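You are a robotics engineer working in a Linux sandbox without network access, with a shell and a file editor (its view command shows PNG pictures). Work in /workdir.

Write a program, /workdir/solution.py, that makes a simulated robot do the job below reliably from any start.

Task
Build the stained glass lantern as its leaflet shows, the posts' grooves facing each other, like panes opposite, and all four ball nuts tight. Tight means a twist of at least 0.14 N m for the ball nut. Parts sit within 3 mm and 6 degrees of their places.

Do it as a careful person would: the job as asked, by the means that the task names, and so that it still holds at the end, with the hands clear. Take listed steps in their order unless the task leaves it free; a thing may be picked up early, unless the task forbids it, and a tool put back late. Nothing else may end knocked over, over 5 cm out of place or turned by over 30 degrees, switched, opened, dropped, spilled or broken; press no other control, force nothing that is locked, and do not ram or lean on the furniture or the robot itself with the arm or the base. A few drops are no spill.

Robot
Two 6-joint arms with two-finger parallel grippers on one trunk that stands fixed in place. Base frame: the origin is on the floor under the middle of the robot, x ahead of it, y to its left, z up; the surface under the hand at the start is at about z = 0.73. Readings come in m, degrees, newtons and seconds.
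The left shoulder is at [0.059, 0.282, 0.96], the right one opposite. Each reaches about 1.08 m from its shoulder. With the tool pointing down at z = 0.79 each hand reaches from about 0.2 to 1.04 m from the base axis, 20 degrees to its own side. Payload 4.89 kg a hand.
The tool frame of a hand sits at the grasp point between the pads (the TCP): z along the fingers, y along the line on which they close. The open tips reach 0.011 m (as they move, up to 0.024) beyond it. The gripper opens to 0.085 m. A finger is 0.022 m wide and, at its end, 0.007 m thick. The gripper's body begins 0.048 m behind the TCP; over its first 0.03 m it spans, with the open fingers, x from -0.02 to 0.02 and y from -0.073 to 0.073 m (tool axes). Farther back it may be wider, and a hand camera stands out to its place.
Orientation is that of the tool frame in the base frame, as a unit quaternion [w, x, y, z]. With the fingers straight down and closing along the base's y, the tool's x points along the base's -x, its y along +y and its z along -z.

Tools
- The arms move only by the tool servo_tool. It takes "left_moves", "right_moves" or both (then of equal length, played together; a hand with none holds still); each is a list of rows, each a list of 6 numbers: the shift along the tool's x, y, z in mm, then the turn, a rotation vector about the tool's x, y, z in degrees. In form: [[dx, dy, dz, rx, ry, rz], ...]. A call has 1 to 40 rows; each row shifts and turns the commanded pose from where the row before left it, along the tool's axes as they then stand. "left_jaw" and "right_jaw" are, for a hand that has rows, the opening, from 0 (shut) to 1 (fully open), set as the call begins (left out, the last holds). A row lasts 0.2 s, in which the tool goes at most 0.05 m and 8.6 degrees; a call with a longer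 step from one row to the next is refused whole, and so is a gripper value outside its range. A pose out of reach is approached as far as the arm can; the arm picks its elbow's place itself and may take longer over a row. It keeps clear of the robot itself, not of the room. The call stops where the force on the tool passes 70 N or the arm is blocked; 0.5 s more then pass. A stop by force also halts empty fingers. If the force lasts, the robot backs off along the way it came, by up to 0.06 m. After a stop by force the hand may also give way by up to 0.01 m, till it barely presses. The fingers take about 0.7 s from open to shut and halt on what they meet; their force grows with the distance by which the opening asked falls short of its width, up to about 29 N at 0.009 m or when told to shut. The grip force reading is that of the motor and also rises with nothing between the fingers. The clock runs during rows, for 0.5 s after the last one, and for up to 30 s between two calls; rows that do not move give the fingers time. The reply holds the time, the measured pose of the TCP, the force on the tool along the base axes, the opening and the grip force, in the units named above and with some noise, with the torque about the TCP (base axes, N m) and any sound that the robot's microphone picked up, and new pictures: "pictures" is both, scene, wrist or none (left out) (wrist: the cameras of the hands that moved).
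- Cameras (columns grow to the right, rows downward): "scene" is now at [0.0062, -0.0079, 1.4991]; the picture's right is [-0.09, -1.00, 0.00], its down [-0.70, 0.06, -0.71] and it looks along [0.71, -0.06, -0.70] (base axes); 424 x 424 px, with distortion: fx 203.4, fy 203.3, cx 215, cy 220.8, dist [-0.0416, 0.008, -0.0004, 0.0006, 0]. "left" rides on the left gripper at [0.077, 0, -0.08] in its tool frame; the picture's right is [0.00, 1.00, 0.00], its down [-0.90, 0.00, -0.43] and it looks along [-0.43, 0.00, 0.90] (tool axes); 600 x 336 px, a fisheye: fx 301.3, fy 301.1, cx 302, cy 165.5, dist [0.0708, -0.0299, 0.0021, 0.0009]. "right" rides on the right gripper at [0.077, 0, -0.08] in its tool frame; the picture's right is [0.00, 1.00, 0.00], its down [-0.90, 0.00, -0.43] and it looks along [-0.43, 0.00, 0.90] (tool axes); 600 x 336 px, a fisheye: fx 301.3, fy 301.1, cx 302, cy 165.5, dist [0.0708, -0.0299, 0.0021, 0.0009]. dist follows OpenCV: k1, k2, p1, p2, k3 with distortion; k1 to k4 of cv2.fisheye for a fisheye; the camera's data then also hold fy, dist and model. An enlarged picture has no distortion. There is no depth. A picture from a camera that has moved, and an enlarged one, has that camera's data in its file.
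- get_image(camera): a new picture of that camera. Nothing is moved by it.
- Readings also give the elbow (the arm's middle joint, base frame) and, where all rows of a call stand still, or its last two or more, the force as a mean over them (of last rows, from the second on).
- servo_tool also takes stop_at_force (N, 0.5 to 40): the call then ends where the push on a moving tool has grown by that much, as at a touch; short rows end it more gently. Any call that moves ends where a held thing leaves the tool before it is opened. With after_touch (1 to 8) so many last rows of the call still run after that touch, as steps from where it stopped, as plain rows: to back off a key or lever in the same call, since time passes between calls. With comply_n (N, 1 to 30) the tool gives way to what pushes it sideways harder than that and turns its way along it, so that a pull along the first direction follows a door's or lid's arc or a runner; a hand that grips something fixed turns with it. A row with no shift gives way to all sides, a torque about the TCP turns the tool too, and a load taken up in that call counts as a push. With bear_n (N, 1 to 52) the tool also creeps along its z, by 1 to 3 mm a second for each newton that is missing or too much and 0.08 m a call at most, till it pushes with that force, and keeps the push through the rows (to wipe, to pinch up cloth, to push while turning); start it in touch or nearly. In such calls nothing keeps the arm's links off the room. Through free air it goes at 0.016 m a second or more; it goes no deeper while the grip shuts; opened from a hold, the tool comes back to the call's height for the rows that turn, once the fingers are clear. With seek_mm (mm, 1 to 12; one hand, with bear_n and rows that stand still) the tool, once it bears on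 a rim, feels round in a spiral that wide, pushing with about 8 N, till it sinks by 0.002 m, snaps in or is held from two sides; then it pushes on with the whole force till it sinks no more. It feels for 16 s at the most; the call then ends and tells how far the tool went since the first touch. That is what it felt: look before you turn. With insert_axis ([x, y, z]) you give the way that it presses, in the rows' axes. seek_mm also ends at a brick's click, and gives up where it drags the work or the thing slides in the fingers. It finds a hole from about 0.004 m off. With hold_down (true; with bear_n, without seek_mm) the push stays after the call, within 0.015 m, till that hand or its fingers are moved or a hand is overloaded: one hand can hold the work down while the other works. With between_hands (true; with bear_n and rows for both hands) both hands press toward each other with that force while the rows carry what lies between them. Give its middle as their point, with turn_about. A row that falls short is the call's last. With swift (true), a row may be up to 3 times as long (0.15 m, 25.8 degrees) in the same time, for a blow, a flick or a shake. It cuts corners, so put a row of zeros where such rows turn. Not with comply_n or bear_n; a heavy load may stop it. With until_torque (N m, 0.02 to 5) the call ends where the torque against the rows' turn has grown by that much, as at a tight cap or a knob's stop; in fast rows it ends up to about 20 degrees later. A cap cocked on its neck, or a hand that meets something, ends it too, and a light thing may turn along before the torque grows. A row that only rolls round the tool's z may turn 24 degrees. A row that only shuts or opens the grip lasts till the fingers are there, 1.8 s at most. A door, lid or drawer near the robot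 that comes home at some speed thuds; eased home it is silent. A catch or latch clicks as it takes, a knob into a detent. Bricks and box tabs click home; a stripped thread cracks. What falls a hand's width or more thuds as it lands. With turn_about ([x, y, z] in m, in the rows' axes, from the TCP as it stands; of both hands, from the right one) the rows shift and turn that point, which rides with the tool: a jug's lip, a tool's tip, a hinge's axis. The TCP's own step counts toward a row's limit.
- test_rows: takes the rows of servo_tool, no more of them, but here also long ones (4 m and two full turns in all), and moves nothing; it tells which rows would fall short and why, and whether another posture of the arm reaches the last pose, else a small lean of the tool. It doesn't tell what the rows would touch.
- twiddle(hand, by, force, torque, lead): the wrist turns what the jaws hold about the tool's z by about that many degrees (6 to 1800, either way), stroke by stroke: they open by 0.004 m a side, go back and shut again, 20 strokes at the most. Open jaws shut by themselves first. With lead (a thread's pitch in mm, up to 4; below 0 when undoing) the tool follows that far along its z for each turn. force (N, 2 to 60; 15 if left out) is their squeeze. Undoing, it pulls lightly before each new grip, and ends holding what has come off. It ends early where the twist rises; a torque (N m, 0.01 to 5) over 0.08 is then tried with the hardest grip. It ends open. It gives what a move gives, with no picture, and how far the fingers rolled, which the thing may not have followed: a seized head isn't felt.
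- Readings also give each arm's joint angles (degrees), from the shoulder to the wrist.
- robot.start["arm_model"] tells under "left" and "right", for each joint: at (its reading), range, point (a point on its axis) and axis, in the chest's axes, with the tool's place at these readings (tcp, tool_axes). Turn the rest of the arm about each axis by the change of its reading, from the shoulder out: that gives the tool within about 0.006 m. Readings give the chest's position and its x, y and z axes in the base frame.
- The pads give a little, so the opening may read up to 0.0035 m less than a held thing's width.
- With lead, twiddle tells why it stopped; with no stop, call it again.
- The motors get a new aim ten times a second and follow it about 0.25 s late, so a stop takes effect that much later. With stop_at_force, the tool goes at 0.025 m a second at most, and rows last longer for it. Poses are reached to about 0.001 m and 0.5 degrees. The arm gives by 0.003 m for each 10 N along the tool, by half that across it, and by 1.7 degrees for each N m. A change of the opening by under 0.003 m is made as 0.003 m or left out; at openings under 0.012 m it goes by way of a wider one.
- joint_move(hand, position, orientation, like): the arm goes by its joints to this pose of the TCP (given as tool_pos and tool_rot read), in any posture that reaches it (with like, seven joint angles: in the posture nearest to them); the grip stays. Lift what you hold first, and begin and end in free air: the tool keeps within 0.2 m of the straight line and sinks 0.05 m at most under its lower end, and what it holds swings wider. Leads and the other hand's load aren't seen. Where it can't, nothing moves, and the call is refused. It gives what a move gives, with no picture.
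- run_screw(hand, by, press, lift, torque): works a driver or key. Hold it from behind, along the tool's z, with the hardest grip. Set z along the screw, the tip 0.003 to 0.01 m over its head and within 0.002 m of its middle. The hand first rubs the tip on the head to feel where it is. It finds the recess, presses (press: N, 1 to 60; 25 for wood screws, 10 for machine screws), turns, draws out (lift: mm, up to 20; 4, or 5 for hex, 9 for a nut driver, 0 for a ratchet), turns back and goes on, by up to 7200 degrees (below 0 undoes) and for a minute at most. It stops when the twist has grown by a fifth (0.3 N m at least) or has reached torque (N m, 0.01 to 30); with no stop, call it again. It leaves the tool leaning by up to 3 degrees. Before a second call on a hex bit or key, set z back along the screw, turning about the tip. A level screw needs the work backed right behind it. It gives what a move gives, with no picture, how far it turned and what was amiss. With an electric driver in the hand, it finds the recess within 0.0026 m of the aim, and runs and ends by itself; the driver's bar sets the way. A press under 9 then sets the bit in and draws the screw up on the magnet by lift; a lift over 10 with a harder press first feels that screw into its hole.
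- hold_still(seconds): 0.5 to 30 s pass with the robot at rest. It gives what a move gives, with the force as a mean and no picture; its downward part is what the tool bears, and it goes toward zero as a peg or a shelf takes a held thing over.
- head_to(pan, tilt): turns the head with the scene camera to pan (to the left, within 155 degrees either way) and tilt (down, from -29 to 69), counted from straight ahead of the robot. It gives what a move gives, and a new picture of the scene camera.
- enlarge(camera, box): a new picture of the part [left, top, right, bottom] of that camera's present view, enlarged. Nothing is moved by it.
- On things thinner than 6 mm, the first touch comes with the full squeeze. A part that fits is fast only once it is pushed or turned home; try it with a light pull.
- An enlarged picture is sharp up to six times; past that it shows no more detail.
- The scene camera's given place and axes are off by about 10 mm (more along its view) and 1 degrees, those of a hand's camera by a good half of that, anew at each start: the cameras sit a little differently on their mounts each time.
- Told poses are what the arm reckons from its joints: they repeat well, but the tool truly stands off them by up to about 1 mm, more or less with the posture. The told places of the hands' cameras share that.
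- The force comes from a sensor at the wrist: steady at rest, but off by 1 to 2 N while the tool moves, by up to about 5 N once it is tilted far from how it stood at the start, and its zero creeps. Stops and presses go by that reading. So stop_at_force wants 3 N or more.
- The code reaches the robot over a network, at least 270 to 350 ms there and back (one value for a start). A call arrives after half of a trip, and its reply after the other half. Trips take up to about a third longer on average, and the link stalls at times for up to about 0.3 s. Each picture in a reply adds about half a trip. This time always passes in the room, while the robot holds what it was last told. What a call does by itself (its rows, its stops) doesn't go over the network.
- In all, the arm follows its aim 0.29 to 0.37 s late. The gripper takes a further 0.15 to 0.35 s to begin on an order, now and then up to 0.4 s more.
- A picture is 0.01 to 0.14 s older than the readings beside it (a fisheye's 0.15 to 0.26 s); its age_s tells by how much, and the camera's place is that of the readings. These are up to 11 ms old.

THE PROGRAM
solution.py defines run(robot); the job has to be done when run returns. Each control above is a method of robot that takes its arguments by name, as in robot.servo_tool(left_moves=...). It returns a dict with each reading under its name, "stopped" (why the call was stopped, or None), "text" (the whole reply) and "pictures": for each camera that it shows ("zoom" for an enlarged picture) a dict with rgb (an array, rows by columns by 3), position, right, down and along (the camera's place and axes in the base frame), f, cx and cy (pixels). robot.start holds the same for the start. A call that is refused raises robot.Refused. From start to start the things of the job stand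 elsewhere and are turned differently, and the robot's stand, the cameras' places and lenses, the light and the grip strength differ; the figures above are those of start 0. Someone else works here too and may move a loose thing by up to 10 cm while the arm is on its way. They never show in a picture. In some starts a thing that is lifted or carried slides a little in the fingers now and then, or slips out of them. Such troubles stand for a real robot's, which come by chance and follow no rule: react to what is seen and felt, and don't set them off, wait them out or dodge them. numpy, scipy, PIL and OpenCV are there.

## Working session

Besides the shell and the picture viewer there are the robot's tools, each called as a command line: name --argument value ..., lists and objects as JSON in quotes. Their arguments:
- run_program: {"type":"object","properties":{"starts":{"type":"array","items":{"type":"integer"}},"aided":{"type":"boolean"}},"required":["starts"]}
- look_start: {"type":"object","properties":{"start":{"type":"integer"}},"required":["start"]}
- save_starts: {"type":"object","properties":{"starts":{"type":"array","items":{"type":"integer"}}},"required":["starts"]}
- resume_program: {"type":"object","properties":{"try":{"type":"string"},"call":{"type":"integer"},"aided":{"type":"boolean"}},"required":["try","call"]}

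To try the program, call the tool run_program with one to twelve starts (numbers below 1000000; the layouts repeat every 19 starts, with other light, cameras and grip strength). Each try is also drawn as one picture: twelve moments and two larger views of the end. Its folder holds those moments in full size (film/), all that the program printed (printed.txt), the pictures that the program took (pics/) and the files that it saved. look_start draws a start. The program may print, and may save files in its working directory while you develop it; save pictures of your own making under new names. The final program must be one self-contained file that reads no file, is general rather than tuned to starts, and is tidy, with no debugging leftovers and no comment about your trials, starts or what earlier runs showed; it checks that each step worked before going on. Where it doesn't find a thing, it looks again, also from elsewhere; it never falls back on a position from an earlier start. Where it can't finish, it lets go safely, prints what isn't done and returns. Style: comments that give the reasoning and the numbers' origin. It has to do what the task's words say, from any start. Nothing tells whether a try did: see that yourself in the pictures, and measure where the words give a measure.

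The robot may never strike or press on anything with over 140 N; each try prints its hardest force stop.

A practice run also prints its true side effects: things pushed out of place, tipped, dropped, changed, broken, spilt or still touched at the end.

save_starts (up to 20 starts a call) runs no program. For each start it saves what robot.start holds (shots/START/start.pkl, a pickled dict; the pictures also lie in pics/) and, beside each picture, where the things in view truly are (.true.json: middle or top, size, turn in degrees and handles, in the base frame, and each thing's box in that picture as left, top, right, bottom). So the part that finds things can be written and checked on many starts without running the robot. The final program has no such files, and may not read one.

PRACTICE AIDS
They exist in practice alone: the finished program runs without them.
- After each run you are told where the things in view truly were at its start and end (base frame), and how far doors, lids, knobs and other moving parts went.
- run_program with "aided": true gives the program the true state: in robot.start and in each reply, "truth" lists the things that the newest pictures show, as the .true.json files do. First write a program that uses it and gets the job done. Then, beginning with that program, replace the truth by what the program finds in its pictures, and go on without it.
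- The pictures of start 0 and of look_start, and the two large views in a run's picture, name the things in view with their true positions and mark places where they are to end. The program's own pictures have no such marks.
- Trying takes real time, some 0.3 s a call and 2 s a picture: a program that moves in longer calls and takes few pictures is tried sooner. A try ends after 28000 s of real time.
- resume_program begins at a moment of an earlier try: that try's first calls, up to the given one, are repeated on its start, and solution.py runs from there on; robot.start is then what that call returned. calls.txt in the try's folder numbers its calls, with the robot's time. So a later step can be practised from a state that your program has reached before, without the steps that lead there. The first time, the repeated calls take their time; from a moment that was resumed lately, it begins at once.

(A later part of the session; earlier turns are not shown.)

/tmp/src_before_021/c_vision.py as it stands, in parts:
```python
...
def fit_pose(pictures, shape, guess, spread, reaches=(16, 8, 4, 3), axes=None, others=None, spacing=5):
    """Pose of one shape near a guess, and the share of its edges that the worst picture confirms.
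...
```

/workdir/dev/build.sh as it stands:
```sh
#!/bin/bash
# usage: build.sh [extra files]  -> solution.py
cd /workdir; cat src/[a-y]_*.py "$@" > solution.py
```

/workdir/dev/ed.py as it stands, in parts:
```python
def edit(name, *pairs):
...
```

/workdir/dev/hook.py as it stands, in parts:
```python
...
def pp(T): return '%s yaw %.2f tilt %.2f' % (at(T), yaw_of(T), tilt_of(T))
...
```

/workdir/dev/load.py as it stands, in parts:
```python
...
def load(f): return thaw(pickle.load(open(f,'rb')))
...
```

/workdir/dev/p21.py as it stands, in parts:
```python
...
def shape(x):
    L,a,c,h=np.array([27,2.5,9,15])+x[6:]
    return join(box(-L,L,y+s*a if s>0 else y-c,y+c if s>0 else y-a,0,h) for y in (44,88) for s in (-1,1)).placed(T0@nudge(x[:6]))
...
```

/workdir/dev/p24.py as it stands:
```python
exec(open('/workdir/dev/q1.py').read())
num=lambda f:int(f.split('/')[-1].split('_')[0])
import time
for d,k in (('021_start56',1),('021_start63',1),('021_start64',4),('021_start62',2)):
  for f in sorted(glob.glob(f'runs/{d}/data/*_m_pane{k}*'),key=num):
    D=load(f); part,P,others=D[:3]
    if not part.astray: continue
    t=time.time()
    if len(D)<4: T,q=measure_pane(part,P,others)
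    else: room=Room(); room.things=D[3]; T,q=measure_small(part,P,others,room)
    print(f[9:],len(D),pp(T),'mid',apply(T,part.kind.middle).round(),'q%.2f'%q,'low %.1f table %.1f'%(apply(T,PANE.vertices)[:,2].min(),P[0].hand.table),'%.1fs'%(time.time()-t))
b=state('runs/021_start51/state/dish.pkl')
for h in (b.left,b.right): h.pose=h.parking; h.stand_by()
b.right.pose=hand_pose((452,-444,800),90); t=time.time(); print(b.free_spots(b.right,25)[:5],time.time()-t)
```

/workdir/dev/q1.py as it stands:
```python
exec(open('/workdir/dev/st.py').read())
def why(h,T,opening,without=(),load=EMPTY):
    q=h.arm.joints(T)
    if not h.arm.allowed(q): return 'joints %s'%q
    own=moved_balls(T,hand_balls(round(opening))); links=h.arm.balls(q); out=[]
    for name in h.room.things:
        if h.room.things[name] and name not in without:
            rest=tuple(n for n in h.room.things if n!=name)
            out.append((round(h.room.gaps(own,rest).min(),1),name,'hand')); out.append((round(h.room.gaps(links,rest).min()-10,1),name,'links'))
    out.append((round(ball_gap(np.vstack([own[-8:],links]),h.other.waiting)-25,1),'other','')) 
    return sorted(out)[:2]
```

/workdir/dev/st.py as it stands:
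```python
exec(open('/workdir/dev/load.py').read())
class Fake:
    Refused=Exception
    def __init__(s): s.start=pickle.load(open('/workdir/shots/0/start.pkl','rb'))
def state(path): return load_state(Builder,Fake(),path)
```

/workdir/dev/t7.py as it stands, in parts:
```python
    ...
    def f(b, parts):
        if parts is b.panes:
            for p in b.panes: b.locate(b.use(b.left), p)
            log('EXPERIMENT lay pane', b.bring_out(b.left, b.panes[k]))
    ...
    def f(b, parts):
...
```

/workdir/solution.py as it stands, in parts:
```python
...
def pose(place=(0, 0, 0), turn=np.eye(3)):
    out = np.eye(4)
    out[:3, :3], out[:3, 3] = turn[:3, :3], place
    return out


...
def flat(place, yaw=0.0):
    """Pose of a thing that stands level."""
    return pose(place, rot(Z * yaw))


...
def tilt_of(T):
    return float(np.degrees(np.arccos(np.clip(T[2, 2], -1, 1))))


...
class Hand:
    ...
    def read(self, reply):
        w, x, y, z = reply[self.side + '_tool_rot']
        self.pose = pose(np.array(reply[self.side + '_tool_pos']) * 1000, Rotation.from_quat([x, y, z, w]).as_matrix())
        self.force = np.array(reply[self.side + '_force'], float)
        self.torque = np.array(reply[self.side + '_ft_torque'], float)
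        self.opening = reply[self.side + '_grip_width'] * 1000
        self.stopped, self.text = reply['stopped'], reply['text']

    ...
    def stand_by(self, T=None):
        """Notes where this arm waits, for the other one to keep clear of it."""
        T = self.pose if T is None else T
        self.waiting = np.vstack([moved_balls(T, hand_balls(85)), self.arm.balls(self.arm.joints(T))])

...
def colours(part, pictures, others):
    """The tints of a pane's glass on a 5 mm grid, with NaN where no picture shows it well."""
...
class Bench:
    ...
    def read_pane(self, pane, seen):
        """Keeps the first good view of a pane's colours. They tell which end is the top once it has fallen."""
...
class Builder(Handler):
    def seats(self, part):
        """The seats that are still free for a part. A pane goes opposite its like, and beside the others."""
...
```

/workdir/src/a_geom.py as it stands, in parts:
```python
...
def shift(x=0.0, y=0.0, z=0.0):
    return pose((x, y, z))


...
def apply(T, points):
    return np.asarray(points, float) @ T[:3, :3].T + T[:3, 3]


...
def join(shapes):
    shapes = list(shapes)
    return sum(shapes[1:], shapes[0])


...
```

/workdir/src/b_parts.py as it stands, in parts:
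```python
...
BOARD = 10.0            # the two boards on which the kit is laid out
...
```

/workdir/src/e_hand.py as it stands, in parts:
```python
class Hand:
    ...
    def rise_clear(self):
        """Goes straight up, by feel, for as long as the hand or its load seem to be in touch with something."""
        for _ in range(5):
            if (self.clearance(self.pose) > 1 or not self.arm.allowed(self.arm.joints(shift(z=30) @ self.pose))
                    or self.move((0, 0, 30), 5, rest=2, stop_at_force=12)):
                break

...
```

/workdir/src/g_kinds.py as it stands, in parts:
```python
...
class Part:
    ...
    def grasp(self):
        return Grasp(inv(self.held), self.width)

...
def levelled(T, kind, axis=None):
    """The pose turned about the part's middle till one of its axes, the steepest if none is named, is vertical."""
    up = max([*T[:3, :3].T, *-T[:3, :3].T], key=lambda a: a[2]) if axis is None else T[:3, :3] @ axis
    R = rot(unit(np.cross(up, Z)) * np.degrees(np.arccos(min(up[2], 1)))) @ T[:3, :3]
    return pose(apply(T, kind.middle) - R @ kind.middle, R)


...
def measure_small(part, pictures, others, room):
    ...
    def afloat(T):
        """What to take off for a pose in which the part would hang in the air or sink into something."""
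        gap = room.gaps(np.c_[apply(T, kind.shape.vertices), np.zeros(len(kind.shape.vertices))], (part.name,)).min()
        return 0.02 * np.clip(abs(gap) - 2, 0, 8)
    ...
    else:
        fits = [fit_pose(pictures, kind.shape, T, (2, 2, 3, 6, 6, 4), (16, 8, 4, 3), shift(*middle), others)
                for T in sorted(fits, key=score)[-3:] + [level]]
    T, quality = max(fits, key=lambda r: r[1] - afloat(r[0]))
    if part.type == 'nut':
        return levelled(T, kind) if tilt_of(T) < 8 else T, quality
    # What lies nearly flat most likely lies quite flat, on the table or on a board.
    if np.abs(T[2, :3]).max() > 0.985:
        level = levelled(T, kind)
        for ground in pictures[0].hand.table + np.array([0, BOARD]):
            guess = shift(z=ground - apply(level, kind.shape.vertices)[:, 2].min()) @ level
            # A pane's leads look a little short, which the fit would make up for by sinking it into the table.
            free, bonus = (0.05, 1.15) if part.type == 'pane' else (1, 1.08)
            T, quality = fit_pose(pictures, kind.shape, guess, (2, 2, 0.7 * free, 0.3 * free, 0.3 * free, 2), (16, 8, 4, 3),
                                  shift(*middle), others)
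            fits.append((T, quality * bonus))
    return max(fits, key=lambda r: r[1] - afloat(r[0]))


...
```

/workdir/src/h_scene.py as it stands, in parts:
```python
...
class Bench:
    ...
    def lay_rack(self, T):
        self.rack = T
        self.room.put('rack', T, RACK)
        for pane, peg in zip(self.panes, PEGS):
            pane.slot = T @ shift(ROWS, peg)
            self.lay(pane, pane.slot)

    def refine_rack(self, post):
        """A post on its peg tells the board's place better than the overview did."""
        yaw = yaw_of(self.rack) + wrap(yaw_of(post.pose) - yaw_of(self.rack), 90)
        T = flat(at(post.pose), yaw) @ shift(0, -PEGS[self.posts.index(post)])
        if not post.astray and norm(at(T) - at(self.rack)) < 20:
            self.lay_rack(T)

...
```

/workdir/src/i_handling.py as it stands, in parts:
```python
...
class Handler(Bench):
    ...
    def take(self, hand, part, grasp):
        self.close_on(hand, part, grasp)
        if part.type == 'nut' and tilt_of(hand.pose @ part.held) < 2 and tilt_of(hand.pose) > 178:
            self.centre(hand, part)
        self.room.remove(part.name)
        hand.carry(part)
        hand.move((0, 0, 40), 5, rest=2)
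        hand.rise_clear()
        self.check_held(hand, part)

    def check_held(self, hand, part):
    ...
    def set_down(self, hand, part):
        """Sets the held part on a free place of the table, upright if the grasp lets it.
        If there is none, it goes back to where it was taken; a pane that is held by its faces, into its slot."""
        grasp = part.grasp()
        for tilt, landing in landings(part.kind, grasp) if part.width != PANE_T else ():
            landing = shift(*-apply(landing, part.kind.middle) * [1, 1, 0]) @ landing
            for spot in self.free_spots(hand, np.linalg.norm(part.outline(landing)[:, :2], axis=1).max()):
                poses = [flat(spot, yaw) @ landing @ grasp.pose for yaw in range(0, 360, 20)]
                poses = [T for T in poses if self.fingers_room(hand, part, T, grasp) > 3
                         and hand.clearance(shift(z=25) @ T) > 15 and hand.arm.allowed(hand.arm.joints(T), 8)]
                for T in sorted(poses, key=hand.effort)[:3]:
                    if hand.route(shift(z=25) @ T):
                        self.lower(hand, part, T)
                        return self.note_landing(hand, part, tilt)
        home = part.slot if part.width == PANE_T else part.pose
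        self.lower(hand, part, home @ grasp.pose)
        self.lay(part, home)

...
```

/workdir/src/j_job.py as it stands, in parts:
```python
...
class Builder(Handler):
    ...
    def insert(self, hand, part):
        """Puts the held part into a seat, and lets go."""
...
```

```bash
cd /workdir; cat > /tmp/e5.py <<'EOF'
import sys; sys.path.insert(0,'dev'); from ed import edit
edit('j', "                hand.rise_clear()\n", "")
edit('i', "        grasp = part.grasp()\n        for tilt, landing", "        hand.rise_clear()\n        grasp = part.grasp()\n        for tilt, landing")
edit('g', ("        level = levelled(T, kind)\n", "    return max(fits, key=lambda r: r[1] - afloat(r[0]))"), '''        level, table = levelled(T, kind), pictures[0].hand.table
        # A pane's leads look a little short, which a fit would make up for by sinking it into the table.
        fits = [f for f in fits if apply(f[0], kind.shape.vertices)[:, 2].min() > table - 2]
        free = 0.05 if part.type == 'pane' else 1
        for ground in (table, table + BOARD):
            guess = shift(z=ground - apply(level, kind.shape.vertices)[:, 2].min()) @ level
            T, quality = fit_pose(pictures, kind.shape, guess, (2, 2, 0.7 * free, 0.3 * free, 0.3 * free, 2), (16, 8, 4, 3),
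                                  shift(*middle), others)
            fits.append((T, quality * 1.08))
''')
EOF
python3 /tmp/e5.py; python3 dev/p24.py | cut -c1-130 | grep " 4 "; sed -n '/EXPERIMENT/,/state pane4/p' runs/021_start64/log.txt | grep -E "^measure|TROUBLE|spot|#####|close_on|shove|lower|short" | cut -c1-140 | head -30
```

```text
start56/data/103_m_pane1.pkl 4 [650.1  239.82 804.73] yaw -100.59 tilt 116.41 mid [602. 238. 781.] q0.31 low 741.2 table 730.9 0.8
start56/data/105_m_pane1.pkl 4 [610.09 221.2  839.75] yaw 175.37 tilt 147.90 mid [609. 250. 794.] q0.49 low 745.3 table 730.9 0.8s
start56/data/108_m_pane1.pkl 4 [310.15  92.75 732.56] yaw 156.09 tilt 90.00 mid [332. 142. 733.] q0.72 low 730.9 table 730.9 0.8s
start56/data/112_m_pane1.pkl 4 [335.48  85.88 732.  ] yaw 140.80 tilt 90.00 mid [370. 128. 732.] q0.65 low 730.3 table 730.3 0.8s
start56/data/116_m_pane1.pkl 4 [242.77 111.77 732.03] yaw 141.92 tilt 90.00 mid [276. 154. 732.] q0.71 low 730.4 table 730.3 0.8s
start56/data/128_m_pane1.pkl 4 [364.78  20.55 732.58] yaw 153.70 tilt 90.00 mid [389.  69. 733.] q0.75 low 730.9 table 730.9 0.8s
start63/data/075_m_pane1.pkl 4 [758.46 166.58 747.03] yaw -98.70 tilt 53.27 mid [717. 179. 779.] q0.40 low 740.1 table 731.0 0.8s
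start63/data/077_m_pane1.pkl 4 [713.72 154.39 833.25] yaw 161.16 tilt 144.18 mid [721. 185. 789.] q0.63 low 743.1 table 731.0 0.7s
start64/data/103_m_pane4.pkl 4 [619.67   4.1  752.07] yaw -150.14 tilt 96.53 mid [593.  51. 746.] q0.72 low 738.1 table 731.0 0.8s
start64/data/105_m_pane4.pkl 4 [618.82   4.19 753.74] yaw -149.76 tilt 98.38 mid [592.  51. 746.] q0.80 low 734.2 table 731.0 0.9s
start64/data/107_m_pane4.pkl 4 [619.58   4.21 752.3 ] yaw -150.17 tilt 96.75 mid [593.  51. 746.] q0.71 low 737.9 table 731.0 0.8s
start64/data/110_m_pane4.pkl 4 [400.35 -43.97 732.69] yaw -159.44 tilt 90.00 mid [381.   7. 733.] q0.70 low 731.0 table 731.0 0.8s
start64/data/113_m_pane4.pkl 4 [400.2  -43.48 732.68] yaw -160.50 tilt 90.00 mid [382.   7. 733.] q0.74 low 731.0 table 731.0 0.8s
start62/data/078_m_pane2.pkl 4 [549.52 120.13 732.48] yaw -169.02 tilt 90.00 mid [539. 173. 732.] q0.83 low 730.8 table 730.8 0.8s
start62/data/079_m_pane2.pkl 4 [562.79 141.86 732.51] yaw -169.02 tilt 90.00 mid [553. 195. 733.] q0.89 low 730.8 table 730.8 0.8s
TROUBLE pane 4 dropped for a test [690.3  17.  999.6] yaw 131.08 tilt 179.10
##### pane 4
 spot pane 4 [616.64   6.64 738.  ] yaw -150.00 tilt 90.00
measure pane 4 [619.66   4.09 752.08] yaw -150.15 tilt 96.52 q 0.72 moved [ 3.01 -2.55 14.08] 1.4s
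 short 7.5 (77.0, np.float64(28.813135980593252), np.float64(4.5)) True
!! close_on the fingers met something at the pane 4
TROUBLE pane 4 the fingers met something at the pane 4 [579.8  72.8 797.9] yaw 120.25 tilt 168.98
##### pane 4
measure pane 4 [620.41   4.57 742.68] yaw -149.46 tilt 90.00 q 0.74 moved [ 0.75  0.48 -9.4 ] 1.0s
 short 6.3 (77.0, np.float64(33.96741233675158), np.float64(2.4632526765572127)) True
!! close_on the fingers met something at the pane 4
TROUBLE pane 4 the fingers met something at the pane 4 [575.7  81.8 799.7] yaw 119.23 tilt 179.89
##### pane 4
measure pane 4 [619.57   4.21 752.31] yaw -150.19 tilt 96.75 q 0.71 moved [-0.84 -0.36  9.63] 1.1s
 short 0.0 (77.0, np.float64(38.73497320445807), 1.5) False
 close_on #510 pane 4 tool [609.3  22.  766.7] yaw 119.75 tilt 157.80 held [0.58 0.   0.4 ] F [ 0.7 -0.6 -0.6] T [20. 80. 10.] open 77.2 
 lower #517 [401.6  -43.51 731.39] yaw -158.70 tilt 89.83 tool [394.11 -25.33 749.35] yaw 110.38 tilt 165.28
measure pane 4 [400.24 -43.75 727.05] yaw -159.43 tilt 86.45 q 0.80 moved [-1.35 -0.24 -4.34] 1.7s
 short 0.3 (77.0, np.float64(27.86782418697104), np.float64(4.5)) False
 close_on #529 pane 4 tool [369.7  37.9 744.3] yaw 111.03 tilt 179.68 held [0.4  0.   2.43] F [-1.5  0.6  6.2] T [ 60. -80.  20.] open 77.6 
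 lower #536 [400.6  -43.01 733.26] yaw -160.38 tilt 90.07 tool [370.88  39.29 745.67] yaw 109.68 tilt 179.48
measure pane 4 [400.2  -43.47 732.68] yaw -160.50 tilt 90.00 q 0.80 moved [-0.4  -0.46 -0.58] 0.9s
 short 0.3 (77.0, np.float64(6.112409347053115), np.float64(2.462650079920171)) False
 close_on #550 pane 4 tool [381.7   8.3 744.6] yaw -71.36 tilt 179.43 held [0.05 0.   0.75] F [-0.2 -0.8  2.9] T [ 50.  70. -30.] open 77.6 
 short 0.6 (3.6, 0, 4) False
 close_on #564 pane 4 tool [ 482.4   36.9 1093.7] yaw 150.16 tilt 153.92 held [0.87 0.   0.58] F [ 1.5 -0.6 -0.7] T [120. 170. -20.] open 4.
##### frame
measure frame [ 657.46 -258.07  752.83] yaw 3.19 tilt 0.39 q 0.91 moved [ 1.46 -0.07 -2.17] 0.9s
 short -0.0 (28, 0, 4) False
 close_on #598 frame tool [ 702.4 -254.8  777.3] yaw -86.76 tilt 179.84 held [0.35 0.   0.17] F [-1.  -0.7  0.6] T [  80. -100.  -60.] open 
```

```bash
cd /workdir; sed -i "s/^EXPERIMENTS = .*/EXPERIMENTS = {63: drop('pane', 0, 0.3), 65: drop('post', 2, 0.6), 67: drop('nut', 1, 0.85), 68: drop('light', 0, 0.6), 69: drop('dish', 0, 0.8), 70: drop('frame', 0, 0.6), 71: drop('roof', 0, 0.8), 72: drop('pane', 2, 0.85), 73: drop('nut', 3, 1.0), 74: drop('post', 3, 0.9), 75: drop('pane', 3, 0.45)}/" dev/t7.py; dev/build.sh dev/hook.py dev/t7.py; python3 -c "import ast;ast.parse(open('solution.py').read())"; python3 - <<'EOF'
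exec(open('/workdir/dev/q1.py').read())
b=state('runs/021_start64/state/pane1.pkl')
for h in (b.left,b.right): h.pose=h.parking; h.stand_by()
print([len(b.seats(p)) for p in b.panes[1:]], [round(np.nanmean(p.colours[...,1]),2) for p in b.panes],[int(np.isfinite(p.colours[...,1]).sum()) for p in b.panes])
p=b.panes[1]; p.astray=True; T=p.pose.copy(); b.read_pane(p,b.panes[2].colours[:,::-1]); print(p.colours is b.panes[2].colours, tilt_of(p.pose))
b.lay_rack(flat((500,170,740),-5)); b.posts[1].pose=flat((503,193,740.4),87); b.refine_rack(b.posts[1]); print(pp(b.rack))
EOF
```

```text
[2, 4, 4] [np.float64(0.49), np.float64(0.3), np.float64(-0.21), np.float64(-0.16)] [247, 247, 247, 247]
True 179.43721154677195
[501.85 171.03 740.4 ] yaw -3.00 tilt 0.00
```

```bash
cd /workdir; python3 - <<'EOF'
import sys; sys.path.insert(0,'dev'); from ed import edit
edit('j', "            like = abs(warmth[part] - warmth[built[0]]) < np.ptp(list(warmth.values())) / 2\n", "            divide = (min(warmth.values()) + max(warmth.values())) / 2\n            like = (warmth[part] > divide) == (warmth[built[0]] > divide)\n")
import glob,pickle,numpy as np
out=[]
for f in sorted(glob.glob('runs/0[12][0189]*/state/pane2.pkl')):
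    st=pickle.load(open(f,'rb')); w=[np.nanmean(p[1]['colours'][...,1]) for p in st['parts'] if p[1]['type']=='pane' and p[1].get('colours') is not None]
    if len(w)==4: w=np.array(w); out.append('%s %s'%(f[14:16],(w-(w.max()+w.min())/2).round(2)))
print('; '.join(out))
EOF
dev/build.sh dev/hook.py dev/t7.py
```

```text
19 [ 0.38  0.26 -0.38 -0.34]; 24 [ 0.37  0.24 -0.31 -0.37]; 29 [ 0.29  0.3  -0.3  -0.24]; 30 [ 0.34  0.22 -0.34 -0.3 ]; 33 [ 0.38  0.17 -0.38 -0.33]; 35 [ 0.31  0.18 -0.31 -0.26]; 38 [ 0.34  0.27 -0.33 -0.34]; 39 [ 0.35  0.29 -0.33 -0.35]; 40 [ 0.38  0.23 -0.32 -0.38]; 41 [ 0.32  0.23 -0.32 -0.31]; 42 [ 0.36  0.2  -0.36 -0.32]; 44 [ 0.33  0.17 -0.33 -0.29]; 46 [ 0.37  0.23 -0.36 -0.37]; 48 [ 0.32  0.24 -0.32 -0.25]; 52 [ 0.34  0.18 -0.34 -0.29]; 54 [ 0.32  0.21 -0.32 -0.27]; 42 [ 0.32  0.25 -0.32 -0.28]; 46 [ 0.36  0.24 -0.36 -0.28]; 58 [ 0.32  0.15 -0.3  -0.32]; 59 [ 0.37  0.19 -0.36 -0.37]; 64 [ 0.32  0.16 -0.32 -0.27]; 66 [ 0.29  0.19 -0.29 -0.25]; 43 [ 0.39  0.25 -0.37 -0.39]; 45 [ 0.33  0.22 -0.33 -0.26]; 47 [ 0.32  0.22 -0.32 -0.26]; 49 [ 0.35  0.21 -0.35 -0.3 ]; 50 [ 0.31  0.24 -0.31 -0.27]; 53 [ 0.32  0.2  -0.29 -0.32]; 55 [ 0.36  0.14 -0.31 -0.36]; 56 [ 0.3   0.18 -0.3  -0.24]; 62 [ 0.38  0.25 -0.31 -0.38]; 64 [ 0.35  0.16 -0.35 -0.3 ]
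```

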